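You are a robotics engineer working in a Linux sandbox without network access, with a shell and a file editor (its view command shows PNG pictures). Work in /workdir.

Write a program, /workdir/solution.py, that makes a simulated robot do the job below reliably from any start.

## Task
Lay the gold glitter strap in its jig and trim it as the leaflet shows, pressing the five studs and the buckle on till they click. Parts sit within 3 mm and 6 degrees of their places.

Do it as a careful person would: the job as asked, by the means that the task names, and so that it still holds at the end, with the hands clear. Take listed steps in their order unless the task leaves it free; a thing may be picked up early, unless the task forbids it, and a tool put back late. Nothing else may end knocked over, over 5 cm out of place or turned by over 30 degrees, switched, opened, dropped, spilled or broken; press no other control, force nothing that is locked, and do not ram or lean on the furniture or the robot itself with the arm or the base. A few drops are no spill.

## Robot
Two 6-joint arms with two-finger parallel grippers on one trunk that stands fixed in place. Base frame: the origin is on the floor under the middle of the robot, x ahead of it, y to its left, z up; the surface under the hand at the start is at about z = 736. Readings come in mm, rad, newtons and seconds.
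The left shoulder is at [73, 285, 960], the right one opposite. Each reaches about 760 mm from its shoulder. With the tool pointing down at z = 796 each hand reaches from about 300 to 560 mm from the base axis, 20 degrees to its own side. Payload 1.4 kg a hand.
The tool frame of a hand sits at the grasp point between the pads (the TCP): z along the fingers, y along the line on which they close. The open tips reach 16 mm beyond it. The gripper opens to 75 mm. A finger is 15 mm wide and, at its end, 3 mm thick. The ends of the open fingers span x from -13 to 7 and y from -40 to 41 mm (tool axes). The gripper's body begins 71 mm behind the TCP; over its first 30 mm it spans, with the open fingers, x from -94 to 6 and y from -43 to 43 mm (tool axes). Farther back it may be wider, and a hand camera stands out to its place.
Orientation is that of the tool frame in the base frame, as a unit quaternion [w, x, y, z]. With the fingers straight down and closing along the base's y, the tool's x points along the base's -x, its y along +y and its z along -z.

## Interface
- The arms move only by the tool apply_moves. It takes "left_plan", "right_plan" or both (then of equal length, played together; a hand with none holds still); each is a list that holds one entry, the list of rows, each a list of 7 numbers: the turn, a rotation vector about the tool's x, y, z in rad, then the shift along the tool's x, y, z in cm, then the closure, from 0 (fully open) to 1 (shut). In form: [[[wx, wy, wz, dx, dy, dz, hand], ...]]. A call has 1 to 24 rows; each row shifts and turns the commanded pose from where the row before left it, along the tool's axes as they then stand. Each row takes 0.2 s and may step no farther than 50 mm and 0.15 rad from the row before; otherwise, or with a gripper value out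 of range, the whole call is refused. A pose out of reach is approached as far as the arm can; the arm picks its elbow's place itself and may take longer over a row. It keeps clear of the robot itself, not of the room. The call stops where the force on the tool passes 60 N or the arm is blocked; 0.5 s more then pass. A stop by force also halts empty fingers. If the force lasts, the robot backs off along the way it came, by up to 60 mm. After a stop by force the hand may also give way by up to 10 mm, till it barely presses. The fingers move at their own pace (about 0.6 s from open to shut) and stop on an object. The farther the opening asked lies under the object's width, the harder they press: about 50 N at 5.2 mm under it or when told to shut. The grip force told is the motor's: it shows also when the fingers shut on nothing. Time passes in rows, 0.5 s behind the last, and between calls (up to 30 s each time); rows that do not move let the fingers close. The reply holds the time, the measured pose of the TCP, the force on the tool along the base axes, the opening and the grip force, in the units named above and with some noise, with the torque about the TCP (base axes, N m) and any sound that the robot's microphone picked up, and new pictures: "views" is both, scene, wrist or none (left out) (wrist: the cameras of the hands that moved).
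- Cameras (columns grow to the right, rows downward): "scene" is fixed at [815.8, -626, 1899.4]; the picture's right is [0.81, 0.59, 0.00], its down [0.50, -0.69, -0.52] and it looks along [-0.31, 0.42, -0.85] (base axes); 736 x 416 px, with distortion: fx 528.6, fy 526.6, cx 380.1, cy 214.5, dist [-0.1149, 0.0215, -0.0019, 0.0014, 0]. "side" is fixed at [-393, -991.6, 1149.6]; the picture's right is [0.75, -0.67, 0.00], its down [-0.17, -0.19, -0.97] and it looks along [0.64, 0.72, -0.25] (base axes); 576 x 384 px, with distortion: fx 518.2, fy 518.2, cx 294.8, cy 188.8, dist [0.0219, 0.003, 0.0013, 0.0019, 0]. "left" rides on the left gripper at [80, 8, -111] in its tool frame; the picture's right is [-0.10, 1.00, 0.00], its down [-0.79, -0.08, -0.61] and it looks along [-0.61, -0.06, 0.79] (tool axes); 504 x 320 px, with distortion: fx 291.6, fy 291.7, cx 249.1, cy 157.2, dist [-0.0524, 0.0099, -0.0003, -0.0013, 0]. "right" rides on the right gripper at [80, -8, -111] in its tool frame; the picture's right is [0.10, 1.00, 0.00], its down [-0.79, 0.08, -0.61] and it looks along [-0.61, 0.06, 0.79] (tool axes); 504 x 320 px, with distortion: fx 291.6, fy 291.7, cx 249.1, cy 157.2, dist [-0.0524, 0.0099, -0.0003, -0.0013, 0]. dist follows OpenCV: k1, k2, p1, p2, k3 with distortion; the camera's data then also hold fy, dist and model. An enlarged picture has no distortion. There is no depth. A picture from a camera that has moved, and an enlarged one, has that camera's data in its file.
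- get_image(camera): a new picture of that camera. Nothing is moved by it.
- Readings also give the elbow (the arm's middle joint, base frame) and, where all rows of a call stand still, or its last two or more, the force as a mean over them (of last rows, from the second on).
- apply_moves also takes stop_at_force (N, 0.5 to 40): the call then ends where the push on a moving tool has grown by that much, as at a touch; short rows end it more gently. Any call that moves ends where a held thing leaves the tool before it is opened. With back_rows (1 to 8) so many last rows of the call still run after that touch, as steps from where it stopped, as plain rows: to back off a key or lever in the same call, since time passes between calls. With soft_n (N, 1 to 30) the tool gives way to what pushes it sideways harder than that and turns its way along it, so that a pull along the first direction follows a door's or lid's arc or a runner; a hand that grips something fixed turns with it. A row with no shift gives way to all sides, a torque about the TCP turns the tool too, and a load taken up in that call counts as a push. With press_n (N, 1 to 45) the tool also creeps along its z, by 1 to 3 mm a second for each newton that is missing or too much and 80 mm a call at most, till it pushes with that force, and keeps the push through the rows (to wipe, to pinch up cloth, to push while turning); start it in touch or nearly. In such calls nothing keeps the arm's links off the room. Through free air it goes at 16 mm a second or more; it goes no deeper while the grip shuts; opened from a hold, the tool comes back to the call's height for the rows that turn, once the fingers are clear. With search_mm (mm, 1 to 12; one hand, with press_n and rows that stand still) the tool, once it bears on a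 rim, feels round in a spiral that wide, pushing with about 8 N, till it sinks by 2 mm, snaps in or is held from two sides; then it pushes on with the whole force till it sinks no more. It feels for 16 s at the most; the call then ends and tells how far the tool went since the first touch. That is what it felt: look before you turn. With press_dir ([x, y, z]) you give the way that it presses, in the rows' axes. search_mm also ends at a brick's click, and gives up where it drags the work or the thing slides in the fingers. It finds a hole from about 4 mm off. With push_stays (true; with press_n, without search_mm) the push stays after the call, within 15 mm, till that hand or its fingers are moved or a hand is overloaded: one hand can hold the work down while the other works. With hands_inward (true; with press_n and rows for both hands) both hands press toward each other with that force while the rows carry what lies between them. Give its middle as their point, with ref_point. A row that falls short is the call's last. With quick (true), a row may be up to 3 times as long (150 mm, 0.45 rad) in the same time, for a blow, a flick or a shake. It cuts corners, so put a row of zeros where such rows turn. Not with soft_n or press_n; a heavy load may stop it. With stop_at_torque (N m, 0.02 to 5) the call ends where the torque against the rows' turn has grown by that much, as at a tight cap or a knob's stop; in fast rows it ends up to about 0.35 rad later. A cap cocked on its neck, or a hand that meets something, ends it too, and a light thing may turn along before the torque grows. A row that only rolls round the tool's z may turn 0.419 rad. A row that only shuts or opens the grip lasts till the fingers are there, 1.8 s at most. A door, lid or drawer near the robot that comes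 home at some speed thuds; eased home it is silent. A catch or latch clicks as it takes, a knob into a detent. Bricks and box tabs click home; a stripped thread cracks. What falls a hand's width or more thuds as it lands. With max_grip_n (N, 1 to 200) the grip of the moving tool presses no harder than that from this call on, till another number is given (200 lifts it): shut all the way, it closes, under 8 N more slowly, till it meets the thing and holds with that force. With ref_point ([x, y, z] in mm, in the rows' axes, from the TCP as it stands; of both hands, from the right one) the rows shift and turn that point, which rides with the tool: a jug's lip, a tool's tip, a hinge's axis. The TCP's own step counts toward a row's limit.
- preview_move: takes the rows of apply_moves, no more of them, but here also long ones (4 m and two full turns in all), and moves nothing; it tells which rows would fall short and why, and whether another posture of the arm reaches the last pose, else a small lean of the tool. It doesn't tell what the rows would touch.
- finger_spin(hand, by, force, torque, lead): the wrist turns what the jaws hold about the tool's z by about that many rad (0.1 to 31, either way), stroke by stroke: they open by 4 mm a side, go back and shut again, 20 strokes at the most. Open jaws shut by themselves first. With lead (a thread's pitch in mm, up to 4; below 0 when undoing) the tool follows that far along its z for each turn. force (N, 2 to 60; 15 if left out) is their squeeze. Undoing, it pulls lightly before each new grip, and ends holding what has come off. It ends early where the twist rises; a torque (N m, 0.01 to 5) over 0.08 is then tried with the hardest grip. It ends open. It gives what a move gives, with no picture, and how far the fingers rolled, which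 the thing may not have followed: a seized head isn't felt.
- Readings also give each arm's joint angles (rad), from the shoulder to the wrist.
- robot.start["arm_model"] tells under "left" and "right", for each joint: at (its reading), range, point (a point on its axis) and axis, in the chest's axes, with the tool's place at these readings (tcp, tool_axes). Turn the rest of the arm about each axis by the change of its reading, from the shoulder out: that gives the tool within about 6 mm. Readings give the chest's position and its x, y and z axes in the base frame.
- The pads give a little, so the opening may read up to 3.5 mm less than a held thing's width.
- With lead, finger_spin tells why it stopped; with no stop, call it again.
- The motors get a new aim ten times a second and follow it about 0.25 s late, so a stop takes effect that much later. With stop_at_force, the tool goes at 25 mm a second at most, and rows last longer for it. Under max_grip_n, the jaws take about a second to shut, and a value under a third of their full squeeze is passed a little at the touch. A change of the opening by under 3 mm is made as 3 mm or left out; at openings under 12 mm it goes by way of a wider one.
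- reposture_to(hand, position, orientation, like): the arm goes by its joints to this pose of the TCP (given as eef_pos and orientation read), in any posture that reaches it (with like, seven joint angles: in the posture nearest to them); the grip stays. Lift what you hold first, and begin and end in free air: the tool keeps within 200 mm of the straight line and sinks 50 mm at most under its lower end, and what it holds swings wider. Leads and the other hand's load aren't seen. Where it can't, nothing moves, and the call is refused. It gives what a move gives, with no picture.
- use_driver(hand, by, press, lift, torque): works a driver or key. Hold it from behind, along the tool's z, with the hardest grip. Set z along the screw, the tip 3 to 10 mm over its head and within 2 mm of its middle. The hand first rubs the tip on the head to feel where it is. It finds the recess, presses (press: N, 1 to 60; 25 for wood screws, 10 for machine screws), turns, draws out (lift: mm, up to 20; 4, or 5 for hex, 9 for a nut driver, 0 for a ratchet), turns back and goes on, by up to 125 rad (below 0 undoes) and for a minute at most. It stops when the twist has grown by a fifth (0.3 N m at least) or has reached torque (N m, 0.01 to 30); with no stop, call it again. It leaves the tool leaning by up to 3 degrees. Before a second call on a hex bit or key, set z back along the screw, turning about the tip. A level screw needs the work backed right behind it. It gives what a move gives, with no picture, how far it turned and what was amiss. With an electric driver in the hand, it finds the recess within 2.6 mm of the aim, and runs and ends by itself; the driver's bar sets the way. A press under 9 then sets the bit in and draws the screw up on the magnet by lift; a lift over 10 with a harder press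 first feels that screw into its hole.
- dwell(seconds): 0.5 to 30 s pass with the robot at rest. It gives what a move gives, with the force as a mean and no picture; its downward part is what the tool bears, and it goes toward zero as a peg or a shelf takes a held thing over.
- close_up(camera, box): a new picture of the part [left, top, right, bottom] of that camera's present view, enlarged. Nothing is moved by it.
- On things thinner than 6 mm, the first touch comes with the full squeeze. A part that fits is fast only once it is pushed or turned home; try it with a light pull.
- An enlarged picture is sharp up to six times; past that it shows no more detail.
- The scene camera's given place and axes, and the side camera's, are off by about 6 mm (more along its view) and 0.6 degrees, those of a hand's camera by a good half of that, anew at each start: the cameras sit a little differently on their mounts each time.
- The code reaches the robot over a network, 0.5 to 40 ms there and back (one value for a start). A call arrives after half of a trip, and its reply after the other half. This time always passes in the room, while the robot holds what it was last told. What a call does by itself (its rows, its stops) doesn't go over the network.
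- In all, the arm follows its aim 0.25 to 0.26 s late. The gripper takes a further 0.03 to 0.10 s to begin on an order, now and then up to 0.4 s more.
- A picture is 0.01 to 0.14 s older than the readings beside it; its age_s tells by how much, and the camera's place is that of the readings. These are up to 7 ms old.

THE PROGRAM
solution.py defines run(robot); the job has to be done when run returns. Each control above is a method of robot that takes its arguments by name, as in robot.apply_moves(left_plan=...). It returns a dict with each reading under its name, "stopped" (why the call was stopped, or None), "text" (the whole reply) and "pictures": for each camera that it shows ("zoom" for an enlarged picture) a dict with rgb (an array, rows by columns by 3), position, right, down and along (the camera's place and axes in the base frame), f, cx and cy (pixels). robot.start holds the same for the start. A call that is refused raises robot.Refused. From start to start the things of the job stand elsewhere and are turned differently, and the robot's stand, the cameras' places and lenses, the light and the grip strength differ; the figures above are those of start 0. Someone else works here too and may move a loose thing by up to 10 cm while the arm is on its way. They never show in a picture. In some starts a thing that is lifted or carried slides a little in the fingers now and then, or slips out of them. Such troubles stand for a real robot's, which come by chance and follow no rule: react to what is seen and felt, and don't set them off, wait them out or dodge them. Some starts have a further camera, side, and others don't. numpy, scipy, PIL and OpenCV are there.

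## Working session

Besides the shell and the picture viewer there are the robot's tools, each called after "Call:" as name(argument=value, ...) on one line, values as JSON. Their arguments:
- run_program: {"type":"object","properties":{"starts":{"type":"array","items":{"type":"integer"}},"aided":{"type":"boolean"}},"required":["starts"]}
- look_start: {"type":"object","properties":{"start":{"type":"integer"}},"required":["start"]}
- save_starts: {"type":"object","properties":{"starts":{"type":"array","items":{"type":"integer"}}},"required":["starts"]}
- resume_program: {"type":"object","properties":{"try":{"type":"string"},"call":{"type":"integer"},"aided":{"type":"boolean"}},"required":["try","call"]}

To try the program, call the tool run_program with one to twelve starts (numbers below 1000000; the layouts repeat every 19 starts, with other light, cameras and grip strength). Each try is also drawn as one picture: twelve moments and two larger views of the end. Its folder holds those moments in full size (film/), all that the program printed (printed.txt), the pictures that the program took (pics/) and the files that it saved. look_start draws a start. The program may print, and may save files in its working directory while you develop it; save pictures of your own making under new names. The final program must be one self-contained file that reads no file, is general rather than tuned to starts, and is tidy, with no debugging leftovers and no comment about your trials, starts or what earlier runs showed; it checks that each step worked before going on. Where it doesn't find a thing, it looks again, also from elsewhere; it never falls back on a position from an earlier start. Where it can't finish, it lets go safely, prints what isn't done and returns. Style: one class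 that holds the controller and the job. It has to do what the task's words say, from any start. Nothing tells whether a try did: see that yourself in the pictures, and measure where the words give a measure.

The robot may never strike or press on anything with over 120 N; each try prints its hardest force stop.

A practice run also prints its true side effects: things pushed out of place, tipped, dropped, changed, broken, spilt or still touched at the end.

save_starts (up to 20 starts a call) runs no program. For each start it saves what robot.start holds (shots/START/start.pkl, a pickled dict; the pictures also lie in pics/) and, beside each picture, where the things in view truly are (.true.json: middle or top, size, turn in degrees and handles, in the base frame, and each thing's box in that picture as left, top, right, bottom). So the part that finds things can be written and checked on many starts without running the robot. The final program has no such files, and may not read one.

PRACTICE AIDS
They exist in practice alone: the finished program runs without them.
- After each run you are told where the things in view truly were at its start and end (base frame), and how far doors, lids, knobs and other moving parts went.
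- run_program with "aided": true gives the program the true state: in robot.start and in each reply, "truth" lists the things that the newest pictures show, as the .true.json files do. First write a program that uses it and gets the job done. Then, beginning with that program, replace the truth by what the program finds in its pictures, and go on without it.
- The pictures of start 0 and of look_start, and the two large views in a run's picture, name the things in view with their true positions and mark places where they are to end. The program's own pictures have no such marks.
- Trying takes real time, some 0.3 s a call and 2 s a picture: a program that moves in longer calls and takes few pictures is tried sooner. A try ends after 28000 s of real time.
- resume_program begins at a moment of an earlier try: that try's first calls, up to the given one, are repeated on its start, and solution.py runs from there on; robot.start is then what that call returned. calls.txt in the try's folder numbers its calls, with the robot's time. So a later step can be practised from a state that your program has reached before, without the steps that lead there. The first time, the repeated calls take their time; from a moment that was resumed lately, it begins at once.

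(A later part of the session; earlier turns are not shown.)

```bash
cd /workdir && cat src/g_job.py
```

```text
# ---------------------------------------------------------------- the controller and the job

class StrapTrimmer:
    """Calibrates each arm on the jig, then fetches and sets the parts by sight and feel.

    Once the jig is found, all poses are in its frame. A step that fails raises RuntimeError.
    """

    def __init__(self, robot):
        self.robot, self.reading = robot, robot.start
        self.scale = 1.0
        self.parts = make_parts()
        self.strap = self.parts[0]
        self.jig = Record(kind=Record(shape=jig_shape()), frame=np.eye(4), known=np.eye(4), lost=False, seated=False)
        self.leaflet, self.rest, self.ruled_out, self.ill_poses = [], [], [], []
        self.scene_base = pose(-TABLE * UP)
        self.arms = [self.make_arm("left", 1), self.make_arm("right", -1)]

    def make_arm(self, name, side):
        model = self.robot.start["arm_model"][name]
        tool = pose(model["tcp"] + 960 * UP, Rotation.from_matrix(np.transpose(model["tool_axes"])).as_rotvec())
        mount = inv(tool) @ camera_of(self.robot.start["pictures"][name])
        return Record(name=name, side=side, aim=joints_at(side, tool), gap=OPEN, told_mount=mount, mount=mount,
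                      base=self.scene_base, offsets=np.zeros(6), tips=None, sightings=[], parked=False,
                      load=None, gripped=None, held=None, troubles=0)

    # ------------------------------------------------------------ where the hands are

    def joints(self, arm):
        w, x, y, z = self.reading[arm.name + "_orientation"]
        return joints_at(arm.side, pose(self.reading[arm.name + "_eef_pos"],
                                        Rotation.from_quat((x, y, z, w)).as_rotvec()))

    def hand(self, arm, joints=None):
        """The true pose of the tool, now or at these readings of the joints."""
        return arm.base @ tool_at(arm.side, (self.joints(arm) if joints is None else joints) + arm.offsets)

    def solve(self, arm, tools):
        return joints_at(arm.side, inv(arm.base) @ tools) - arm.offsets

    def effects(self, arm, frame):
        """How a frame that rides on the tool shifts and turns with each joint."""
        turned = self.hand(arm, self.joints(arm) + 1e-4 * np.eye(6)) @ frame
        return np.array([twist_between(self.hand(arm) @ frame, moved) for moved in turned]) * 1e4

    def gap(self, arm):
        return self.reading[arm.name + "_finger_gap"]

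    def force(self, arm):
        return self.reading[arm.name + "_ft_force"][2]

    # ------------------------------------------------------------ keeping clear

    def clouds(self, thing, frame=None):
        if frame is None:
            frame = self.seat(thing) if thing.seated and thing is not self.strap else thing.frame
        return [] if thing.lost else [apply(frame, self.scale * cloud) for cloud in thing.kind.shape.clouds]

    def obstacles(self, but=None):
        clouds = [apply(self.scene_base, block(*sides)) for sides in BODY] + self.clouds(self.jig) + self.rest
        if self.leaflet:
            clouds.append((np.vstack(self.leaflet)[:, None] + block(*[(-8, 8)] * 3)[:8]).reshape(-1, 3))
        others = [part for part in self.parts if part is not but and not (part.seated and but is self.strap)]
        return clouds + [cloud for part in others for cloud in self.clouds(part)]

    def room(self, tools, balls, obstacles, enough):
        centres = balls[0] @ tools[:, :3, :3].transpose(0, 2, 1) + tools[:, None, :3, 3]
        return clearance(obstacles, centres, balls[1], enough)

    def stretch(self, arm, tools):
        """How near the arm comes to its limits at each pose: 0 if far, infinite if beyond."""
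        joints = self.solve(arm, tools)
        left = np.minimum(joints - JOINT_LOW, JOINT_HIGH - joints) - JOINT_SPARE
        return np.where(left.min(-1) < 0, np.inf, 3 * (np.maximum(0, 1 - left / JOINT_EASE) ** 2).sum(-1))

    def strain(self, arm, tools, gap=None, but=None):
        """How ill the hand would come down to each of these poses; with a gap, counting what is in its way."""
        cost = ((np.arccos(np.clip(-tools[:, 2, 2], -1, 1)) - 0.25 * tools[:, 2, 0]) / 0.45) ** 2
        cost += np.maximum(self.stretch(arm, tools), self.stretch(arm, raised(tools, LIFT)))
        for ill in self.ill_poses:
            cost += 1.5 * np.exp(-(((tools - ill) / (0.7, 0.7, 0.7, 70)) ** 2).sum((1, 2)))
        able = np.isfinite(cost)
        if gap is not None and able.any():
            balls = hand_balls(gap)
            tips = apply(tools[able][0], balls[0])[:, 2].min()
            obstacles = [cloud for cloud in self.obstacles(but) if cloud[:, 2].max() > tips - 0.5]
            room = np.min([self.room(raised(tools[able], lift), balls, obstacles, 5) for lift in (0, 8, 25)], 0)
            cost[able] += ((5 - room) / 3) ** 2 + np.minimum(room + 1, 0) ** 2
        at_jig = able & (np.abs(tools[:, :2, 3]) < (130, 30)).all(1)
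        cost[at_jig] += 0.3 * tools[at_jig, 0, 0] ** 2  # looking along the jig, the camera sees less of it
        if but and but.clicks and at_jig.any():
            joints = self.solve(arm, tools[at_jig])
            cost[at_jig] += 5 * np.maximum(effort(arm.side, joints, self.push(arm, joints, -52 * UP)) - 0.9, 0) ** 2
        return cost

    # ------------------------------------------------------------ moving

    def send(self, arm, path):
        """Lead the aim of an arm's joints along a path."""
        rows = []
        for goal in np.clip(path, JOINT_LOW, JOINT_HIGH):
            change = np.abs(goal - arm.aim)
            count = int(max(change.sum() / 0.14, change[:4].sum() / 0.07)) + 1
            for joints in np.linspace(arm.aim, goal, count + 1)[1:]:
                step = twist_between(np.eye(4), inv(tool_at(arm.side, arm.aim)) @ tool_at(arm.side, joints))
                rows.append(np.r_[step[3:], step[:3] / 10, 1 - arm.gap / OPEN].round(7).tolist())
                arm.aim = joints
        for first in range(0, len(rows), 24):
            self.reading = self.listen(self.robot.apply_moves(**{arm.name + "_plan": [rows[first:first + 24]]}))
            stopped = self.reading["stopped"]
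            if stopped or "short by" in self.reading["text"]:
                self.renew_aim(arm)
                raise RuntimeError(stopped or "the arm can't follow its path")

    def renew_aim(self, arm):
        """Set an arm's aim to where the arm is: after a stop or a short row, it is no longer known."""
        arm.aim = self.joints(arm)
        place, turn, angles = (self.reading[arm.name + key] for key in ("_eef_pos", "_orientation", "_joint angles"))
        with suppress(self.robot.Refused):
            self.reading = self.listen(self.robot.reposture_to(hand=arm.name, position=place, orientation=turn,
                                                               like=angles))

    def listen(self, reply):
        """Note the snap of a part that goes home, and the pop of one that comes off."""
        for sound in re.findall("snap|pop", str(reply.get("heard"))):
            nearest = min((part for part in self.parts if part.clicks), key=lambda part: min(
                norm(apply(self.hand(arm), BETWEEN_TIPS)[:2] - self.seat(part)[:2, 3]) for arm in self.arms))
            nearest.clicked = sound == "snap"
        return reply

    def set_gap(self, arm, gap):
        arm.gap = min(gap, OPEN)
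        self.send(arm, [arm.aim] * 3)

    def lower(self, arm, depth):
        """Lower the hand along a straight line, with the lead that its aim has now."""
        start, lead = self.hand(arm), arm.aim - self.joints(arm)
        self.send(arm, [self.solve(arm, raised(start, -step)) + lead
                        for step in np.linspace(0, depth, int(depth / 4) + 2)[1:]])

    def lift(self, arm):
        start = self.hand(arm)
        self.send(arm, [self.joints(arm)] + [self.solve(arm, raised(start, height)) + LIFT_LEAD
                                             for height in (0, 3, 6, 9, 13, 18, 25, 35, LIFT)])

    def settle(self, arm, goal, within):
        """Correct the aim until the soft joints have brought the hand to a pose.

        Each try comes from above, so that the friction stays alike, and asks a little less.
        """
        wind_up = self.solve(arm, raised(goal, 6)) - self.solve(arm, goal)
        for attempt, slack in enumerate((0, 0, 0, 0.1, 0.2, 0.4, 0.6, 0.9, 1.2, 1.6, 2, 3, 4)):
            hand, near = self.hand(arm), within + slack
            miss = twist_between(hand, goal)
            miss[3:] *= norm(miss[3:]) > 0.01 + 0.005 * near
            if norm(miss[:2]) < near and abs(miss[2]) < near and not miss[3:].any():
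                return
            if apart(hand, goal) > 70 or attempt and np.abs(arm.aim - self.joints(arm)).max() > 0.07:
                break
            change = self.solve(arm, nudged(hand, miss)) - self.joints(arm)
            if attempt > 1:  # damped, as a nearly straight arm overshoots
                effects = self.effects(arm, np.eye(4)) * LEVER
                change = np.linalg.solve(effects @ effects.T + 40 ** 2 * np.eye(6), effects @ (miss * LEVER))
            aim = arm.aim + (0.7 if attempt else 1) * change
            self.send(arm, [aim + wind_up, aim])
        raise RuntimeError("something keeps the hand from its place")

    def travel(self, arm, goal, margin=20):
        """Go to a pose above the work, drawing the arm in and up as far as things in the way ask."""
        self.park(but=arm)
        arm.parked = False
        balls = hand_balls(arm.gap)
        if arm.load:
            points = apply(arm.held, self.scale * arm.load.kind.shape.points[::23])
            balls = np.r_[balls[0], points], np.r_[balls[1], np.zeros(len(points))]
        ends, ways = np.array([self.joints(arm), self.solve(arm, goal)]), []
        for tucked, share in product(TUCKED, (0, 0.15, 0.3, 0.5, 0.75, 1)):
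            corners = np.insert(ends, 1, ends + share * (tucked - ends) * (0, 1, 1, 1, 1, 0), axis=0)
            tools = self.hand(arm, np.vstack(list(map(np.linspace, corners, corners[1:], (5, 20, 5)))))
            room = self.room(tools, balls, self.obstacles(arm.load), margin)
            ways.append((room.min() - 4 * share, corners))
            if room.min() > min(room[0], room[-1]) - 3:
                break
        self.send(arm, max(ways, key=lambda way: way[0])[1][1:])
        self.settle(arm, goal, 5)

    def park(self, but=None):
        for arm in self.arms:
            if arm is not but and not arm.parked:
                self.travel(arm, arm.base @ park_pose(arm.side), 30)
                arm.parked = True

    def push(self, arm, joints, force, point=BETWEEN_TIPS):
        """The aim with which a point of the tool bears on something with a force, at these joint angles."""
        work = [self.hand(arm, joints + step)[..., :3, :] @ (*point, 1) @ force for step in 1e-4 * np.eye(7, 6)]
        return joints + (np.array(work[:6]) - work[6]).T * 1e4 / JOINT_STIFFNESS

    def bear_down(self, arm, force):
        """Slowly make the fingertips press on what they touch or hold with just this force."""
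        self.send(arm, np.linspace(arm.aim, self.push(arm, self.joints(arm), -force * UP), 5)[1:])

    def wrist_step(self, arm, shift, yaw):
        """The turn of the wrist's joints alone that shifts the load sideways and turns it about the vertical."""
        return np.r_[0, 0, 0, np.linalg.solve(self.effects(arm, arm.held)[3:, (0, 1, 5)].T, (*shift[:2], yaw))]

    # ------------------------------------------------------------ looking

    def zoom(self, name, camera, points):
        """A picture of a camera, enlarged so that it just holds these points."""
        lens = self.robot.start["pictures"][name]
        size = np.array(lens["rgb"].shape[1::-1])
        seen = apply(inv(camera), points)
        flat = np.clip(seen[:, :2] / np.maximum(seen[:, 2:], 1), -1.1, 1.1)
        flat *= 1 + lens["dist"][0] * (flat ** 2).sum(1, keepdims=True)
        pixels = np.clip(flat * lens["f"] + (lens["cx"], lens["cy"]), 0, size)
        half = size * np.clip((np.ptp(pixels, axis=0) / size).max(), 1 / 6, 1) / 2
        middle = np.clip((pixels.min(0) + pixels.max(0)) / 2, half, size - half)
        box = np.r_[middle - half, middle + half].round().astype(int).tolist()
        return self.listen(self.robot.close_up(camera=name, box=box))["pictures"]["zoom"]

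    def snap(self, arm, place, radius):
        """A hand camera's view of what lies round a place, with the fingers masked."""
        camera = self.hand(arm) @ arm.mount
        picture = self.zoom(arm.name, camera, place + circle(radius, 0) * (1, 0.8, 1) @ camera[:3, :3].T)
        joints = joints_at(arm.side, camera_of(picture) @ inv(arm.told_mount))
        tool = self.hand(arm, joints)
        view = make_view(picture, tool @ arm.mount)
        view.joints, view.tool = joints, tool
        fingers = finger_clouds(self.gap(arm)) + [block((-94, 6), (-75, 75), (-85, -66))]
        cover(view, [apply(tool, cloud) for cloud in fingers], 0.8 if arm.tips else 5)
        return view

    def snap_along(self, arm, frame, reach):
        """Two views that together hold the jig or the strap."""
        return [self.snap(arm, apply(frame, (self.scale * x, 0, 10)), 55 + reach) for x in (-65, 65)]

    def overview(self):
        """The scene camera's whole view, and enlarged views of its parts that may show the table."""
        size = np.array(self.robot.start["pictures"]["scene"]["rgb"].shape[1::-1])
        table = apply(self.scene_base, list(product(range(190, 760, 20), range(-560, 560, 20), [TABLE])))
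        views = []
        for corner, span in [((0, 0), 1)] + [(corner, 0.35) for corner in product((0, 0.325, 0.65), repeat=2)]:
            box = np.r_[size * corner, size * corner + size * span].round().astype(int)
            if views and not ((project(views[0], table) > box[:2]) & (project(views[0], table) < box[2:])).all(1).any():
                continue
            picture = self.robot.close_up(camera="scene", box=box.tolist())["pictures"]["zoom"]
            views.append(make_view(picture, self.scene_base @ camera_of(picture)))
        return views

    # ------------------------------------------------------------ finding the work

    def first_views(self):
        """Views to seek the jig in: those of the scene camera, then one of each hand held high over the table."""
        for arm in self.arms:
            self.send(arm, [joints_at(arm.side, park_pose(arm.side))])
            arm.parked = True
        yield self.overview()
        for arm in self.arms:
            self.travel(arm, arm.base @ hand_pose((400, arm.side * 60, 930), -0.5 * arm.side, 0.6))
            yield [self.snap(arm, (440, 0, 0), 900)]

    def find_jig(self):
        """Find the jig and make its frame the frame of the work."""
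        for views in self.first_views():
            for fit in sorted(spot_jig(plan_view(views, (150, -450), (750, 500), 1.5)), key=lambda fit: -fit.quality):
                if fit.quality > 1.45 * GOOD_FIT:
                    eye = views[0].camera[:3, 3]
                    self.scale = eye[2] / (eye[2] - fit.frame[2, 3])
                    to_jig = inv(pose(eye + self.scale * (fit.frame[:3, 3] - eye), heading(fit.frame) * UP))
                    self.scene_base = self.arms[0].base = self.arms[1].base = to_jig @ self.scene_base
                    self.first = Record(base=self.scene_base, scale=self.scale, eye=apply(to_jig, eye))
                    return
        raise RuntimeError("the jig is nowhere to be seen")

    def survey(self):
        """Note what stands and lies round the jig."""
        self.park()
        views = self.overview()
        plan = plan_view(views, (-750, -220), (750, 750), 2.5)
        self.leaflet, self.rest = spot_leaflet(plan), spot_rest(plan)
        self.note_parts(views, self.parts)

    def spot(self, plan, kind, thorough=False):
        """The likely poses of loose parts of a kind in a plan, best first; if thorough, also toppled or on the jig."""
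        plan, scale, fits = Record(**{**vars(plan), "cover": plan.cover.copy()}), self.scale, []
        cover(plan, self.leaflet[:1], 3)
        if kind is self.strap.kind:
            fits = spot_strap(plan, kind, scale)
        else:
            cover(plan, [cloud for part in self.parts[1:] if part.seated for cloud in self.clouds(part)], 1)
            if thorough:
                levels = scale * np.array([10, BED + STRAP_TOP])
                fits = spot_small(plan, kind, scale, levels) + spot_toppled(plan, kind, scale, kind.tint, levels)
            cover(plan, self.rest + self.clouds(self.jig) + self.clouds(self.strap), 3 if thorough else 1)
            fits += spot_toppled(plan, kind, scale, GOLD) if thorough else spot_small(plan, kind, scale)
        frames = []
        for fit in sorted(fits, key=lambda fit: -fit.quality):
            if fit.quality > 0.18 and all(norm(fit.frame[:2, 3] - frame[:2, 3]) > kind.radius for frame in frames):
                frames.append(fit.frame)
        return frames

    def note_parts(self, views, parts, thorough=False):
        """Note where the loose ones of these parts show in the scene camera's views."""
        plan, spotted = plan_view(views, *TABLE_TOP, PLAN_PIXEL), {}
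        for part in parts:
            if not part.seated:
                if id(part.kind) not in spotted:
                    wrong = [place for kind, place in self.ruled_out if kind is part.kind]
                    spotted[id(part.kind)] = iter([frame for frame in self.spot(plan, part.kind, thorough)
                                                   if all(norm(frame[:2, 3] - place) > 12 for place in wrong)])
                for part.frame in islice(spotted[id(part.kind)], 1):
                    part.lost = False

    def look_round(self, arm, part, place, thorough=False):
        """Look for a part round a place with a hand's camera; whether it is there."""
        plan = plan_view([self.snap(arm, place, 400)], place[:2] - 140, place[:2] + 140, PLAN_PIXEL)
        for frame in sorted(self.spot(plan, part.kind, thorough)[:3], key=lambda frame: norm(frame[:3, 3] - place)):
            if self.sight(arm, part, frame, 10) and is_toppled(part.kind, part.frame) >= is_toppled(part.kind, frame):
                return True  # a stud that only seemed toppled may be of any colour
        part.lost = True
        return False

    def viewpoints(self, arm, place, sways, distances):
        """The free poses from which a hand's camera sees a place."""
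        tools = np.array([hand_pose(place, yaw * DEG, tilt * DEG) @ pose(turn=(sway * DEG, 0, 0)) @ pose((40, 0, -away))
                          for yaw, tilt, sway, away in product(range(0, 360, 15), (-15, 0, 15, 30), sways, distances)])
        tools = tools[self.stretch(arm, tools) < 2]
        return tools[self.room(tools, hand_balls(OPEN), self.obstacles(), 50) > 45] if len(tools) else tools

    def find(self, part):
        """Search for a missing part: by the scene camera, then all over the table by the hands' cameras."""
        self.park()
        views = self.overview()
        self.note_parts(views, self.parts)
        if part.lost:
            self.note_parts(views, [part], thorough=True)
        for arm in self.arms[::-1]:
            for x, y in product(range(-350, 351, 140)[::arm.side], (-130, 0, 130)):
                if not part.lost:
                    return
                place = np.array([x, y, 0.0])
                tools = self.viewpoints(arm, place, (0,), (110, 180))
                if len(tools) and arm.side * apply(inv(arm.base), place)[1] > -60:
                    arm.gap = OPEN
                    self.travel(arm, tools[(self.strain(arm, tools) + self.solve(arm, tools)[:, 5] ** 2).argmin()], 45)
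                    self.look_round(arm, part, place, True)
        if part.lost:
            self.ruled_out.clear()
            raise RuntimeError(f"the {part.name} is nowhere to be seen")

    # ------------------------------------------------------------ calibrating

    def calibrate(self, arm):
        """Learn the errors of an arm's joints and of its camera's mount from views of the jig."""
        tools = self.viewpoints(arm, (0, 0, 15), (-20, 0, 20), (110, 180))
        joints = self.solve(arm, tools) * (2, 1, 1, 1, 1, 0.5)
        novelty = 9 - np.abs(joints[:, 4:]).sum(1) - np.abs(tools[:, 2, 0]) + tools[:, 2, 3] / 200
        self.set_gap(arm, OPEN)
        for _ in range(14):
            choice = np.where(self.stretch(arm, tools) < 2.5, novelty, -1).argmax()
            novelty = np.minimum(novelty, norm(joints - joints[choice], axis=1))
            with suppress(RuntimeError):  # any pose that the hand has got to will do
                self.travel(arm, tools[choice], 45)
            if not arm.tips:
                self.sight_fingertips(arm)
            self.sight_jig(arm)
            if len(arm.sightings) >= 8 and arm.tips:
                return
        if len(arm.sightings) < 3:
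            raise RuntimeError(f"the {arm.name} hand's camera doesn't see the jig")

    def sight_fingertips(self, arm):
        views = [make_view(self.zoom(arm.name, arm.mount, [(FINGER_FRONT, side * OPEN / 2, 8)]), arm.told_mount)
                 for side in (-1, 1)]
        for view in views:
            cover(view, [block((-90, 9), (-60, 60), (-60, -5))], 0)
        shape = make_shape([[cloud] for cloud in finger_clouds(OPEN, (FINGER[0], (-25, -37, 10)))], spacing=0.3)
        guesses = [pose(depth * arm.told_mount[:3, 2]) for depth in (0, -3, 3, -6, 6, -9, 9)]
        fit = locate(views, shape, guesses, 1, 10, (5, 5, 5, 0.004, 0.004, 0.004), 0.4, 7)
        if fit.quality > 0.5:
            arm.tips = Record(seen=apply(inv(arm.told_mount) @ fit.frame, BETWEEN_TIPS))
            self.fit_arms()

    def sight_jig(self, arm):
        reach = 35 if len(arm.sightings) < 3 else 12
        views = self.snap_along(arm, np.eye(4), reach)
        tilts = [(0, 0), (3, 0), (-3, 0), (0, 3), (0, -3)]
        guesses = [pose(z * UP, np.array([*tilt, yaw]) * DEG)
                   for z, yaw, tilt in product((0, -10, 10, -20, 20), (0, -3, 3, -6, 6), tilts)]
        spread = (20, 20, 20, 0.1, 0.1, 0.1)
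        fit = locate(views, self.jig.kind.shape, guesses[:reach * 4], self.scale, reach, spread, 1.5, 4)
        for grain in (1.5, 0.8):
            fit = refine(views, self.jig.kind.shape, fit.frame, self.scale, fit.frame, spread, grain)
        if fit.quality > 0.4 and np.trace(fit.doubt) < 2:
            seen = inv(views[0].camera) @ fit.frame
            seen[:3, 3] /= self.scale
            doubt = fit.doubt + np.diag(np.square((0.7, 0.7, 0.4, 0.003, 0.003, 0.003)))
            arm.sightings.append(Record(joints=views[0].joints, seen=seen, weight=inv(np.linalg.cholesky(doubt))))
            self.fit_arms()

    def fit_arms(self):
        """Fit the work's scale and each arm's base, camera mount and joint offsets to all sightings."""
        spread = np.r_[15, 15, 12, [3.5] * 3, [0.006] * 3, [0.04] * 6]
        arms = [arm for arm in self.arms if arm.tips or arm.sightings]

        def misses(values):
            self.scale, found = self.first.scale * (1 + 0.02 * values[0]), []
            for arm, errors in zip(arms, values[1:].reshape(-1, 15) * spread):
                arm.base = pose(errors[:3]) @ self.first.base
                arm.mount, arm.offsets = nudged(arm.told_mount, errors[3:9]), errors[9:]
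                if arm.tips:
                    found.append((apply(arm.mount, arm.tips.seen) - BETWEEN_TIPS) / 0.3)
                for sighting in arm.sightings:
                    seen = sighting.seen.copy()
                    seen[:3, 3] *= self.scale
                    jig = self.hand(arm, sighting.joints) @ arm.mount @ seen
                    found.append(sighting.weight @ twist_between(np.eye(4), jig))
            return np.concatenate([values, *found])

        misses(least_squares(misses, np.zeros(1 + 15 * len(arms)), loss="soft_l1", f_scale=2, max_nfev=25).x)
        self.scene_base = pose(self.first.eye * (self.scale / self.first.scale - 1)) @ self.first.base
```

```bash
cd /workdir && cat src/h_job.py
```

```text
    # ------------------------------------------------------------ measuring parts

    def views_of(self, arm, part, frame, reach):
        if part is self.strap:
            return self.snap_along(arm, frame, reach)
        return [self.snap(arm, apply(frame, 5 * UP), self.scale * part.kind.radius + reach + 3)]

    def shape_of(self, part, but=None):
        """The shape that a part shows: what is fast on the strap belongs to it, what is loose only hides."""
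        fast, loose = [], []
        for trim in self.parts[part.step + 1:]:
            place = trim.place - part.place * (part is not self.strap)
            if part is self.strap and trim.clicked and trim.seated and trim is not but:
                fast.append((trim.kind.shape, place))
            elif trim.seated and (part is self.strap or not place[:2].any()):
                loose.append(lathe(product([trim.kind.radius + 2], (0.2, trim.kind.height))) + place)
        return joined(part.kind.shape, fast, loose)

    def sight(self, arm, part, frame, reach):
        """Measure a part that should lie within reach of a pose; whether it is there."""
        kind, shape, views = part.kind, self.shape_of(part), self.views_of(arm, part, frame, reach)
        if is_toppled(kind, frame):
            points = apply(frame, self.scale * shape.points)
            frame = pose((*points[:, :2].mean(0), points[:, 2].min()))
        if part is self.strap:
            turns = [np.array(turn) * reach / 600 for turn in product((0, -4, 4), (0, -1, 1), (0, -1, 1, -2, 2))]
            depths, spread = (0, -reach / 2, reach / 2), (reach, reach, reach / 2, 0.1, 0.05, 0.1)
        else:
            turns = [yaw * UP for yaw in ((0,) if kind.round else (0, -0.12, 0.12, -0.25, 0.25, -0.4, 0.4))]
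            depths, spread = (0,), (reach, reach, 3, 0.01, 0.01, 0.001 if kind.round else 0.2)
        ray = unit(frame[:3, 3] - views[0].camera[:3, 3])
        guesses = [pose(depth * ray) @ frame @ pose(turn=turn) for depth in depths for turn in turns]
        fit = locate(views, shape, guesses, self.scale, reach, spread, 0.7 + kind.radius / 150, 5)
        fit = refine(views, shape, fit.frame, self.scale, frame, spread, 0.4 + kind.radius / 300)
        if part is not self.strap and not part.seated:
            other = fit_slanted(views, kind, self.scale, [frame], reach + 2, 0.55 + kind.radius / 150)
            fit = other if other.quality > 1.18 * max(fit.quality, 0.3) else fit
        if fit.quality > GOOD_FIT:
            alike = fit.frame @ like_turns(kind)
            part.frame, part.lost = alike[np.square(alike - part.frame).sum((1, 2)).argmin()], False
        return fit.quality > GOOD_FIT

    def sight_load(self, arm):
        """Measure how a hand holds its load, which may have slid or tipped between the fingers."""
        part, kind, shape = arm.load, arm.load.kind, self.shape_of(arm.load)
        views = self.views_of(arm, part, self.hand(arm) @ arm.held, 5)
        tool, grain = views[0].tool, 0.3 + kind.radius / 300
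        part.frame, gripped = tool @ arm.held, tool @ arm.gripped
        yaws = (0,) if kind.round else np.array((0, -1, 1, -2, 2, -3, 3)) * 2 / (kind.radius + 5)
        tips = np.array((0, -1, 1, -2, 2, -3, 3, -4, 4)) * 2 / (kind.radius + 10)
        pivot = tool @ pose(apply(arm.held, self.scale * kind.grip_at + 3 * UP))
        still = [gripped @ pose(turn=yaw * UP) for yaw in yaws]
        moved = [raised(pivot @ pose(turn=(0, tip, 0)) @ inv(pivot) @ guess, -drop)
                 for drop, tip, guess in product(np.arange(0, 0.6 * kind.height, 4), tips, still)]
        fits = []
        for guesses, reach, spread in ((still, 4, (1.5, 1.5, 1.5, 0.015, 0.015)), (moved, 10, (2, 2, 8, 0.15, 0.15))):
            spread = (*spread, 0.001 if kind.round else 0.1)
            frame = locate(views, shape, guesses, self.scale, reach, spread, 1.8 * grain, reach // 2).frame
            fits.append(refine(views, shape, frame, self.scale, gripped, spread, grain))
        slid = fits[1].quality > 1.2 * fits[0].quality
        if fits[int(slid)].quality < GOOD_FIT:
            raise RuntimeError(f"the {part.name} isn't seen in the hand")
        arm.held = inv(tool) @ fits[int(slid)].frame
        if slid:
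            arm.gripped = arm.held

    def sight_seat(self, arm, part):
        """Measure what a part is set on: the jig, or the strap round its post."""
        if part is self.strap:
            support, shape = self.jig, self.jig.kind.shape
            views = self.snap_along(arm, support.known, 10)
        else:
            support, shape = self.strap, self.shape_of(self.strap, part)
            views = [self.snap(arm, apply(support.frame, self.scale * part.place * (1, 1, 0)), 65)]
        for view in views:
            cover(view, self.clouds(part, view.tool @ arm.held if arm.load else self.seat(part)), 1.5)
        spread = (4, 4, 0.8, 0.01, 0.01, 0.015)
        fit = locate(views, shape, [support.frame, support.known], self.scale, 7, spread, 1.0)
        fit = refine(views, shape, fit.frame, self.scale, support.known, spread, 0.6)
        if fit.quality < GOOD_FIT:
            raise RuntimeError(f"the seat of the {part.name} isn't seen")
        support.frame = fit.frame

    def seat(self, part):
        support = self.jig if part is self.strap else self.strap
        return support.frame @ pose(self.scale * part.place, part.yaw * UP)

    def off_seat(self, part, frame):
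        """How far a pose of a part is shifted and turned from its seat."""
        seat, period = self.seat(part), 2 * np.pi / part.kind.symmetry
        yaw = (heading(inv(seat) @ frame) + period / 2) % period - period / 2
        return frame[:3, 3] - seat[:3, 3], 0.0 if part.kind.round else yaw

    # ------------------------------------------------------------ planning

    def grips(self, part):
        """The ways to hold a part. The strap is held by its tall post, or by the stud on that."""
        if part is self.strap:
            stacked = sum(trim.seated for trim in self.parts[1:3]) + self.parts[3].clicked
            part.kind.grip_at[2], width = ((10, 5), (14, 5), (22, 5), (22.3, 15))[stacked]
            part.kind.widths = dict.fromkeys(part.kind.widths, width)
        return grips_on(part.kind, self.scale, part.frame)

    def grip_costs(self, arm, part, frame, opening):
        """The strain of each way to hold a part at a pose, with the fingers opened by so much."""
        grips = self.grips(part)
        costs = np.zeros(grips.tools.shape[:2])
        for width in set(grips.widths):
            tools = frame @ grips.tools[grips.widths == width]
            costs[grips.widths == width] = self.strain(arm, tools.reshape(-1, 4, 4), width + opening, part).reshape(
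                tools.shape[:2])
        return costs + grips.costs[:, None]

    def free_spots(self, part):
        """Poses on the bare table where a part can wait for another grip, or from which a stud falls upright."""
        ends, yaws = (np.linspace(-105, 105, 8), range(0, 360, 30)) if part is self.strap else ([0], [0])
        spots = np.array(level_poses(product(range(-280, 281, 40), range(-140, 101, 30), [0]), yaws))
        centres = spots[:, None, :3, 3] + spots[:, None, :3, 0] * np.c_[ends] + 20 * UP
        room = clearance(self.obstacles(part), centres, min(part.kind.radius, 20), 25, floor=False)
        room = np.minimum(room, centres[..., 1].min(1) - TABLE_TOP[0][1] - 30)
        spots = spots[room >= min(25, np.sort(room)[-12])]
        if is_toppled(part.kind, part.frame):
            turns = level_poses([(0, 0, 0)], range(0, 360, 45))
            spots = np.vstack(spots[:, None] @ turns) @ slanted(part.kind, self.scale, lean(part.frame) - RIGHTING)
        return spots

    def plan(self, part):
        """The easiest way to take a part to its seat, or to a spot from where that is easier."""
        grips, spots = self.grips(part), self.free_spots(part)
        tools = spots[:, None, None] @ grips.tools[:, ::part.kind.symmetry // 12 or 1]
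        at_seat = [2 * self.grip_costs(arm, part, self.seat(part), 11).min(1) for arm in self.arms]
        at_spots = [self.strain(arm, tools.reshape(-1, 4, 4)).reshape(tools.shape[:3]).min(2) for arm in self.arms]
        onward = np.hstack([spot + seat for spot, seat in zip(at_spots, at_seat)]).min(1)
        if is_toppled(part.kind, part.frame):
            at_seat, onward = np.full(np.shape(at_seat), np.inf), 0
        onward += 2.3 * 3 ** part.halts + norm(spots[:, :2, 3], axis=1) / 500
        moves = []
        for arm, seat, spot in zip(self.arms, at_seat, at_spots):
            here = self.grip_costs(arm, part, part.frame, 12)
            costs = here.min(1) + np.vstack([seat, 0.3 * spot + onward[:, None]])
            stop, way = np.unravel_index(costs.argmin(), costs.shape)
            moves.append(Record(cost=costs.min(), arm=arm, tool=grips.tools[way, here[way].argmin()],
                                width=grips.widths[way], halt=spots[stop - 1] if stop else None))
        move = min(moves, key=lambda move: move.cost)
        if np.isinf(move.cost):
            part.lost = True
            raise RuntimeError(f"the {part.name} is out of reach")
        return move

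    def plan_in_place(self, part, frame):
        """The easiest grip on a part at a pose, if it may be with the arm that is at work."""
        grips = self.grips(part)
        costs = np.array([self.grip_costs(arm, part, frame, 10) + 1.5 * arm.parked for arm in self.arms])
        side, way, turn = np.unravel_index(costs.argmin(), costs.shape)
        return Record(arm=self.arms[side], tool=grips.tools[way, turn], width=grips.widths[way])

    def easiest(self, arm, frames):
        """The strain of the easiest way to bring the load to any of these poses, and the load's pose for it."""
        frames = (frames[:, None] @ like_turns(arm.load.kind)).reshape(-1, 4, 4)
        costs = self.strain(arm, frames @ inv(arm.held), self.gap(arm) + 12, arm.load)
        return costs.min(), frames[costs.argmin()]

    # ------------------------------------------------------------ handling parts

    def fetch(self, part):
        """Go to a loose part and lift it; if it lies otherwise than thought, only note how it lies."""
        move, planned = self.plan(part), part.frame
        arm = move.arm
        arm.gap = OPEN
        self.travel(arm, raised(planned @ move.tool, LIFT))
        if part is self.strap or is_toppled(part.kind, planned):
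            part.lost = not self.sight(arm, part, planned, 25 if part is self.strap else 10)
        else:
            part.lost = not any(self.look_round(arm, part, planned[:3, 3], thorough) for thorough in (False, True))
        if part.lost:
            self.ruled_out.append((part.kind, planned[:2, 3]))
        elif apart(planned, part.frame) < 18:
            self.grasp(move, part)
            part.halt = move.halt
            self.lift(arm)

    def grasp(self, move, part):
        arm, planned = move.arm, part.frame
        arm.gap = min(move.width + 14, OPEN)
        for height, within, reach in ((28 if part is self.strap else 18, 2, 8), (4, 1.5, 4)):
            self.settle(arm, raised(part.frame @ move.tool, height), within)
            if not self.sight(arm, part, part.frame, reach) or apart(planned, part.frame) > 18:
                raise RuntimeError(f"the {part.name} isn't under the fingers")
            self.settle(arm, raised(part.frame @ move.tool, height), 2.5)
        self.settle(arm, part.frame @ move.tool, 1.2)
        self.set_gap(arm, 0)
        if not max(2.0, move.width - 5) < self.gap(arm) < move.width + 2:
            raise RuntimeError(f"the fingers missed the {part.name}")
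        held = inv(self.hand(arm)) @ part.frame
        arm.load, arm.troubles = part, 0
        arm.gripped = arm.held = pose((0, -apply(held, self.scale * part.kind.grip_at)[1], 0)) @ held

    def release(self, arm):
        """Open the fingers as far as their neighbours allow, and lift the hand."""
        part, hand, arm.load = arm.load, self.hand(arm), None
        if part:
            part.frame = hand @ arm.held
        gaps = self.gap(arm) + np.array([8, 11, 15, 20])
        self.set_gap(arm, min(gaps, key=lambda gap: self.strain(arm, raised(hand, 3)[None], gap, part)[0] - gap / 6))
        self.lift(arm)

    def set_down(self, arm, spots):
        """Leave the load on the table. A stud that was toppled has to be sought anew, by its colour."""
        part, toppled = arm.load, is_toppled(arm.load.kind, arm.load.frame)
        cost, frame = self.easiest(arm, spots)
        if np.isinf(cost):
            raise RuntimeError(f"there is no place to leave the {part.name}")
        self.travel(arm, raised(frame @ inv(arm.held), LIFT))
        self.settle(arm, raised(frame @ inv(arm.held), 18), 2.5)
        self.lower(arm, 24)
        self.release(arm)
        part.lost, part.halts = toppled, part.halts + (not toppled)

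    def deliver(self, arm, part):
        """Bring the load to its halt or, if this grip allows it, into its seat."""
        self.sight_load(arm)
        halt, part.halt = part.halt, None
        cost, frame = self.easiest(arm, (self.seat(part) if halt is None else halt)[None])
        if cost > 8 * 2 ** part.halts or is_toppled(part.kind, part.frame):
            return self.set_down(arm, self.free_spots(part))
        if halt is not None:
            return self.set_down(arm, halt[None])
        self.travel(arm, raised(frame @ inv(arm.held), LIFT))
        self.engage(arm, part, inv(self.seat(part)) @ frame)
        part.seated, self.strap.checked = True, False
        if part.clicks:
            self.press(arm, part, arm.held[:3, 3])
        else:
            self.bed_in(arm, part)
        self.release(arm)

    def engage(self, arm, part, turn):
        """Dab the load lightly on its seat, correcting by what the camera sees, until it sinks in."""
        top = self.scale * part.slide
        for height, within in ((top + 10, 2.5), (top + 4, 1.5)):
            self.settle(arm, raised(self.seat(part) @ turn @ inv(arm.held), height), within)
            self.sight_load(arm)
            self.sight_seat(arm, part)
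        touch = raised(self.seat(part) @ turn, top)
        self.settle(arm, raised(touch @ inv(arm.held), 3), 1.2)
        lead = arm.aim - self.joints(arm)
        depth, force = (6, 0.6) if top > 10 else (3, 3)  # a push would drag a part aside that slides far
        path = [self.solve(arm, raised(touch @ inv(arm.held), height)) + lead for height in (13, 13, 7, 3, 0, -depth)]
        path = np.array(path + [self.push(arm, path[-1], force * way, arm.held[:3, 3])
                                for way in (-UP, *circle(1 / 3, -1, count=6), -UP)])
        aims = [np.zeros(3)] * 4 + [*circle(1.2, 0, count=4), *circle(2.2, 0, count=6)]
        for attempt, aim in enumerate(aims):
            self.send(arm, path if attempt else path[3:])
            self.sight_seat(arm, part)
            hand = self.hand(arm)
            shift, yaw = self.off_seat(part, hand @ arm.held)
            if part.clicked or norm(shift[:2]) + abs(yaw) * part.span < 2.5 and shift[2] < top - 2.3:
                return
            ray = (hand @ arm.held - hand @ arm.mount)[:3, 3]
            shift = shift + ray * np.clip(top - shift[2], -2, 2) / ray[2]
            path += self.wrist_step(arm, 0.7 * (aim - shift), -0.7 * yaw)
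        raise RuntimeError(f"the {part.name} doesn't go into its seat")

    def bed_in(self, arm, part):
        """Push the strap or a ring gently down into its seat, and turn it straight."""
        self.lower(arm, max(0, self.off_seat(part, self.hand(arm) @ arm.held)[0][2]) + 3)
        for _ in range(5):
            self.sight_load(arm)
            self.sight_seat(arm, part)
            yaw = self.off_seat(part, self.hand(arm) @ arm.held)[1]
            if abs(yaw) < 1.5 * DEG:
                break
            self.send(arm, [arm.aim + self.wrist_step(arm, (0, 0), -yaw)])
        self.bear_down(arm, 2.5)

    def press(self, arm, part, point):
        """Bear down on a part, as straight as the arm can and ever harder, till it clicks; then ease off."""
        joints = self.joints(arm)
        way = min(np.vstack([circle(slant, -1) for slant in (0, 0.06, 0.12, 0.18, 0.24)]),
                  key=lambda way: max(1.05, effort(arm.side, joints, self.push(arm, joints, 52 * way, point))))
        for force in (12, 22, 31, 38, 44, 49, 54, 57):
            if part.clicked or self.force(arm) > 48:
                break
            aim, now = self.push(arm, joints, force * way, point), self.joints(arm)
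            self.send(arm, np.linspace(arm.aim, now + (aim - now) / max(1, effort(arm.side, now, aim)), 3)[1:])
        self.bear_down(arm, 0.4 * self.force(arm))
        self.bear_down(arm, 5)

    def press_on_top(self, part):
        """Press a part that stands on its posts home with the tips of the nearly shut fingers."""
        height = self.scale * (part.kind.height - part.kind.grip_at[2]) + 2.5
        move = self.plan_in_place(part, raised(self.seat(part), height))
        arm = move.arm
        arm.gap = 2
        self.travel(arm, raised(self.seat(part) @ move.tool, LIFT))
        for lift, within in ((14, 2.5), (5, 1.5)):
            self.settle(arm, raised(self.seat(part) @ move.tool, height + lift), within)
            self.sight_seat(arm, part)
        self.settle(arm, raised(self.seat(part) @ move.tool, height + 3), 1.2)
        self.lower(arm, 7)
        self.press(arm, part, apply(inv(self.hand(arm)) @ self.seat(part), height * UP))
        if not part.clicked:
            raise RuntimeError(f"the {part.name} doesn't click")
        self.lift(arm)

    def overlook(self):
        """Bring a hand to where its camera sees the whole jig from one side; that arm."""
        ways = np.array(list(product(range(50, 131, 10), (-15, 0, 15, 30)))) * DEG
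        tools = np.array([hand_pose((0, 0, BED), yaw, tilt) @ pose(-85 * UP) for yaw, tilt in ways])
        costs = np.array([self.strain(arm, tools, OPEN) + 5 * np.cos(ways[:, 0]) ** 2 + 3 * arm.parked
                          for arm in self.arms])
        side, way = np.unravel_index(costs.argmin(), costs.shape)
        arm = self.arms[side]
        if apart(self.hand(arm), tools[way]) > 22:
            arm.gap = OPEN
            self.travel(arm, tools[way])
        return arm

    def inspect(self, part):
        """Look whether a part sits as it should; if it doesn't, see to it."""
        arm = self.overlook()
        self.sight_seat(arm, part)
        part.lost = not any(self.sight(arm, part, self.seat(part), reach) for reach in (8, 15))
        shift, yaw = self.off_seat(part, part.frame)
        if part is self.strap:
            ends = np.outer((-1, 1), (part.span, 0, 0))
            part.seated = np.abs(apply(part.frame, ends) - apply(self.seat(part), ends)).max() < 2.5
        else:
            part.seated = norm(shift[:2]) < 4 and shift[2] < 6
        if part.lost or not part.seated:
            part.seated = part.clicked = False
        elif part.clicks and not part.clicked:
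            self.strap.checked = False
            self.press_on_top(part)
        elif not part.clicks and abs(yaw) > 4 * DEG:
            self.strap.checked = False
            move = self.plan_in_place(part, part.frame)
            self.travel(move.arm, raised(part.frame @ move.tool, LIFT))
            self.grasp(move, part)
            self.bed_in(move.arm, part)
            self.release(move.arm)
        else:
            part.checked, part.turns = True, 0
            part.known = pose(part.frame[:3, 3], heading(part.frame) * UP)

    # ------------------------------------------------------------ the job

    def advance(self, part):
        """Do the next thing that a part needs."""
        arm = next((arm for arm in self.arms if arm.load), None)
        if arm and (arm.load is not part or arm.troubles > 1):
            self.set_down(arm, self.free_spots(arm.load))
        elif arm:
            self.deliver(arm, part)
        elif part.seated:
            self.inspect(part)
        elif part.lost:
            self.find(part)
        else:
            self.fetch(part)

    def back_off(self):
        """After a trouble: stop pushing, feel whether the load is still there, and draw the hand up."""
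        for arm in self.arms:
            if not arm.parked:
                arm.troubles += 1
                self.ill_poses.append(self.hand(arm))
                self.send(arm, [self.joints(arm)] * 4)
                if arm.load and self.gap(arm) < 2:
                    arm.load.lost, arm.load = not arm.load.seated, None
                if arm.gap == 0 and (not arm.load or arm.load.seated):
                    self.release(arm)
                elif self.hand(arm)[2, 3] < 2 * LIFT:
                    self.lift(arm)
                self.renew_aim(arm)

    def complete(self):
        """Work on the first part that isn't known to sit right, until there is none."""
        troubled = False
        while part := next((part for part in self.parts if not part.checked), None):
            part.turns += 1
            if part.troubles > 11 or part.turns > 60:
                raise RuntimeError(f"the {part.name} can't be set")
            try:
                if troubled:
                    self.back_off()
                troubled = False
                self.advance(part)
            except RuntimeError as trouble:
                print(f"Trouble with the {part.name}: {trouble}")
                part.troubles += 1
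                troubled, self.strap.checked = True, False

    def withdraw(self):
        """Leave what is held on the table and take the hands away."""
        for _ in range(4):
            with suppress(RuntimeError, self.robot.Refused):
                self.back_off()
                for arm in self.arms:
                    if arm.load:
                        self.set_down(arm, self.free_spots(arm.load))
                return self.park()

    def work(self):
        try:
            self.find_jig()
            self.survey()
            for arm in self.arms[::-1]:
                self.calibrate(arm)
            self.complete()
            for part in self.parts:
                part.checked = False  # a last look at everything, now that nothing more is done beside it
            self.complete()
            print("Done: the strap lies in its jig with all its trims on.")
        except (RuntimeError, self.robot.Refused) as trouble:
            print(f"Stopped: {trouble}. Not done:", ", ".join(part.name for part in self.parts if not part.checked))
        finally:
            self.withdraw()


def run(robot):
    StrapTrimmer(robot).work()
```

```bash
cd /workdir && cat dev/hooks.py dev/wrap.py dev/ed.py dev/mk.sh dev/smoke.py; ls runs | tail -20
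```

```text
TR=[]; FITS=[]; _refine=refine; CUR=Record(job=None,recent=[])
def say(*a):
    j=CUR.job; TR.append(f'{len(j.robot.log)} '+' '.join(' '.join(f'{x:.2f}' if isinstance(x,float) else str(x) for x in a).split()))
    if not getattr(CUR,'replay',0): open('trace.txt','a').write(TR[-1]+'\n')
def refine(views,shape,frame,scale,prior,spread,grain):
    f=_refine(views,shape,frame,scale,prior,spread,grain); CUR.last=Record(views=views,shape=shape,fit=f,scale=scale,prior=prior,spread=spread,grain=grain); CUR.recent=CUR.recent[-30:]+[CUR.last]; return f
def keep(tag,l=None):
    l=l or CUR.last; l.tag=f'{len(CUR.job.robot.log)} {tag} {l.fit.quality:.2f}'
    if getattr(CUR,'replay',0) and (CUR.replay==1 or len(CUR.job.robot.log) in CUR.replay): l.views=[Record(**{**vars(v),'cover':v.cover.copy()}) for v in l.views]; FITS.append(l)
    return l
def tw(a,b): return twist_between(a,b)*[1,1,1,57.3,57.3,57.3]
class Dev(StrapTrimmer):
    def __init__(s,r): CUR.job=s; s.verbose=False; s.t0=_t.time(); s.brief=[]; s.pecking=0; super().__init__(r)
    def finish(s): print(' '.join(s.brief),'| real',round(_t.time()-s.t0),'cpu',round(_t.process_time()))
    def fitline(s,tag,l=None,*x):
        l=keep(tag,l); say(' ',tag,'q',float(l.fit.quality),tw(l.prior,l.fit.frame).round(1),'sd',round(float(np.sqrt(np.diag(l.fit.doubt))[:3].max()),1),*x)
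    def sight_jig(s,arm): super().sight_jig(arm); s.jq=getattr(s,'jq',[])+[f'{len(s.robot.log)}:{keep("jig").fit.quality:.2f}']
    def survey(s): super().survey(); say('JIG',float(s.scale),'missing',[p.name for p in s.parts if p.lost])
    def calibrate(s,arm):
        super().calibrate(arm); say('CAL',arm.name,'scale',f'{s.scale:.4f}','off',(arm.offsets/DEG).round(1),'mount',tw(arm.told_mount,arm.mount).round(1),*s.jq); s.jq=[]
    def sight(s,arm,part,*a):
        CUR.recent=[]; o=super().sight(arm,part,*a); l=min(CUR.recent,key=lambda l:norm(l.fit.frame[:3,3]-part.frame[:3,3])) if o else max(CUR.recent,key=lambda l:l.fit.quality); l.prior=a[0]; s.fitline("see",l,*([] if o else ["NO"])); return o
    def sight_load(s,arm,*a):
        g=arm.gripped
        try: return super().sight_load(arm,*a)
        finally:
            L=[l for l in CUR.recent if l.grain==CUR.last.grain][-2:]; k=int(g is not arm.gripped)
            s.fitline('load',L[k],'alt',float(L[1-k].fit.quality),*(['SLID',tw(g,arm.gripped).round(1)] if k else []))
            if k: s.brief.append('slid')
    def sight_seat(s,arm,part):
        try: return super().sight_seat(arm,part)
        finally:
            if arm.load: sh,yaw=s.off_seat(part,s.hand(arm)@arm.held); s.fitline('seat',None,'OFF',sh.round(1),round(yaw/DEG,1),s.true_rel(part),'F',s.reading[arm.name+'_ft_force'][2]); s.pecking+=1
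            else: s.fitline('seat',None,s.true_rel(part))
    def plan(s,part):
        m=super().plan(part); say('PLAN',part.name,m.arm.name,float(m.cost),'tilt',round(np.arcsin(-m.tool[2,0])/DEG),'at',part.frame[:3,3].round(),round(lean(part.frame)/DEG),'halt',None if m.halt is None else m.halt[:2,3],'t',s.reading['time_s']); s.brief.append(f'[{part.step}{m.arm.name[0]}'+'T'*int(is_toppled(part.kind,part.frame))); return m
    def find(s,part): say('FIND',part.name); s.brief.append('FIND'); super().find(part)
    def settle(s,arm,goal,within,*a):
        n=len(s.robot.log); super().settle(arm,goal,within,*a)
        if within<1.3 or len(s.robot.log)-n>7: say('  settle',len(s.robot.log)-n,tw(goal,s.hand(arm)).round(1))
    def set_gap(s,arm,gap):
        super().set_gap(arm,gap)
        if not gap: say('  gap',s.gap(arm),s.reading[arm.name+'_grasp_force'])
    def listen(s,r):
        if r.get('heard') or r.get('stopped'): say('HEARD',r.get('heard'),r.get('stopped')); s.brief.append(str(r.get('heard') or 'STOP'))
        return super().listen(r)
    def send(s,arm,path):
        super().send(arm,path)
        if s.verbose: say('    ',tw(s.verbose[0],s.hand(arm)).round(1),s.reading[arm.name+'_ft_force'],s.gap(arm))
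    def true_rel(s,part):
        T=s.robot.truth
        if not T or part is s.strap: return ''
        st=[t for t in T if 'glitter' in t['name']]
        if not st: return ''
        F=pose(st[0]['centre'],st[0]['yaw']*DEG*UP)@pose((0,0,-13.75*s.scale))
        R=[(apply(inv(F),np.array(t['centre'])-t['size'][2]/2*UP)-s.scale*part.place,t['tilt']) for t in T if part.name.split()[-2:][0] in t['name'] or part.name.split()[0] in t['name']]
        if not R: return ''
        r=min(R,key=lambda r:norm(r[0])); return f'true {r[0].round(1)} {r[1]}'
    def engage(s,arm,part,turn):
        s.inject(arm,'jig'); s.pecking=-2; H=s.hand(arm); say('ENGAGE q',s.joints(arm).round(2),'yaw',round(np.arctan2(-H[1,0],-H[0,0])/DEG))
        try: return super().engage(arm,part,turn)
        finally: s.brief.append(f'p{s.pecking}')
    def press(s,arm,part,point):
        s.verbose=[s.hand(arm)]; n=len(s.robot.log); say('PRESS','grip' if arm.load else 'top')
        try: return super().press(arm,part,point)
        finally: s.verbose=False; s.brief.append(('F' if arm.load else 'TOP')+str(round(max(o[arm.name+'_ft_force'][2] for _,_,o in s.robot.log[n:]))) if not getattr(CUR,'replay',0) else '')
    def inspect(s,part):
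        say('INSPECT',part.name); super().inspect(part); o=part.checked
        sh,yaw=s.off_seat(part,part.frame); say('  ->',part.step,o,sh.round(1),round(yaw/DEG,1))
        if not o: s.brief.append(f'BAD{part.step}')
        return o
    def inject(s,arm,where):
        import os
        if not os.path.exists('/workdir/dev/inject') and not getattr(CUR,'inject',0): return
        if not hasattr(s,'todo'):
            rng=np.random.default_rng(int(s.robot.start['left_eef_pos'][0]*10+s.robot.start['right_eef_pos'][2]*1000)); s.todo={int(k):rng.choice(['mid','jig']) for k in rng.permutation(9)[:4]}
        if arm.load and s.todo.get(arm.load.step)==where:
            del s.todo[arm.load.step]; say('DROP',where); s.brief.append('DROP'+where); g=1-(s.gap(arm)+6)/75
            s.reading=s.robot.apply_moves(**{arm.name+'_plan':[[[0]*6+[g]]*3+[[0]*6+[1]]*3]})
    def deliver(s,arm,part):
        if part.halt is None and getattr(s,'todo',{}).get(part.step)=='mid':
            H=s.hand(arm); s.send(arm,[s.solve(arm,pose(-H[:3,3]*(.4,.4,-.2))@H)])
        s.inject(arm,'mid'); super().deliver(arm,part)
    def back_off(s): say('BACKOFF'); s.brief.append('BACK'); super().back_off()
_print=print
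def print(*a,**k):
    if CUR.job and str(a[0]).startswith(('Trouble','Stopped')): say(*a)
    _print(*a,**k)

# ======== dev wrapper
import pickle,time as _t,traceback
np.set_printoptions(precision=2,suppress=True,linewidth=200)
class Tap:
    def __init__(s,r): s.r=r; s.start=r.start; s.Refused=r.Refused; s.log=[]; s.truth=r.start.get('truth')
    def __getattr__(s,n):
        def f(**kw):
            o=getattr(s.r,n)(**kw); s.truth=o.get('truth') or s.truth
            e=dict(o); e['pictures']={k:{a:b for a,b in p.items() if a!='rgb'} for k,p in (o.get('pictures') or {}).items()}
            s.log.append((n,kw,e)); return o
        return f
exec(open('/workdir/dev/hooks.py').read())
def run(robot):
    open('hooks.py','w').write(open('/workdir/dev/hooks'+'.py').read())
    tap=Tap(robot); resumed=robot.start.get('time_s',1)>0
    if resumed:
        exp=open('/workdir/dev/exp.py').read(); open('exp.py','w').write(exp)
        q=open('/workdir/dev/queue.txt').read().split(); open('/workdir/dev/queue.txt','w').write(' '.join(q[1:] or q)); print(q[0])
        tap.start,state=pickle.load(open(f'/workdir/dev/states/{q[0]}.pkl','rb'))
    job=Dev(tap)
    try:
        if resumed: vars(job).update(state); exec(exp,globals()); experiment(job)
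        elif __import__('os').path.exists('/workdir/dev/fresh'): exec(open('/workdir/dev/exp.py').read(),globals()); experiment(job)
        else: job.work()
    except Exception: print(traceback.format_exc()[-400:])
    finally:
        pickle.dump((tap.start,tap.log),open('log.pkl','wb')); job.finish()
import glob
def sub(old,new,count=1):
    hits=[f for f in sorted(glob.glob('/workdir/src/*.py')) if old in open(f).read()]
    assert hits,('MISSING',old[:70])
    n=sum(open(f).read().count(old) for f in hits); assert count is None or n==count,('COUNT',n,old[:70])
    for f in hits: s=open(f).read(); open(f,'w').write(s.replace(old,new))
def method(name,new,indent='    '):
    import re
    for f in sorted(glob.glob('/workdir/src/*.py')):
        s=open(f).read(); m=re.search(rf'^{indent}def {name}\(.*\n(?:(?:{indent} .*)?\n)*',s,re.M)
        if m:
            body=m[0]; tail=body[len(body.rstrip('\n')):]
            open(f,'w').write(s[:m.start()]+(new.strip('\n')+tail if new else '')+s[m.end():]); return
    raise KeyError(name)
def func(name,new): method(name,new,'')
cd /workdir; cat src/*.py dev/wrap.py > solution.py; python3 -c "import ast;ast.parse(open('solution.py').read())"; mkdir -p bak; cat src/*.py > bak/$(date +%d%H%M).py
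# run the CURRENT solution.py against a recorded log till it diverges (catches plain coding errors)
from replay import *
import traceback
d=rundir(sys.argv[1]); G={}; exec(compile(open('/workdir/solution.py').read(),'/workdir/solution.py','exec'),G); G['CUR'].replay=[-1]
class Loose(Replay):
    def __getattr__(s,n):
        g=Replay.__getattr__(s,n)
        def f(**kw):
            key=(n,kw.get('camera') or [k for k in kw if 'plan' in k or k=='hand'][0])
            if len(s.log)>=len(s.L): raise End
            m,k,_=s.L[len(s.log)]
            if key[1]=='scene' and k.get('camera')!='scene': return C[key+tuple(kw['box'])]
            if m!=n and key in C: return C[key]
            C[key]=C[key+tuple(kw.get('box',()))]=g(**kw); return C[key]
        return f
C={}; job=G['Dev'](Loose(d,int(sys.argv[2])))
try: job.work()
except End: pass
print(len(job.robot.log),*job.brief)
030_start13
030_start18
030_start20
030_start23
030_start24
030_start4
031_start0
031_start11
031_start13
031_start18
032_start18
033_start18
034_start18
035_start18
036_start18
037_start18
038_start19
038_start22
038_start26
038_start27
```

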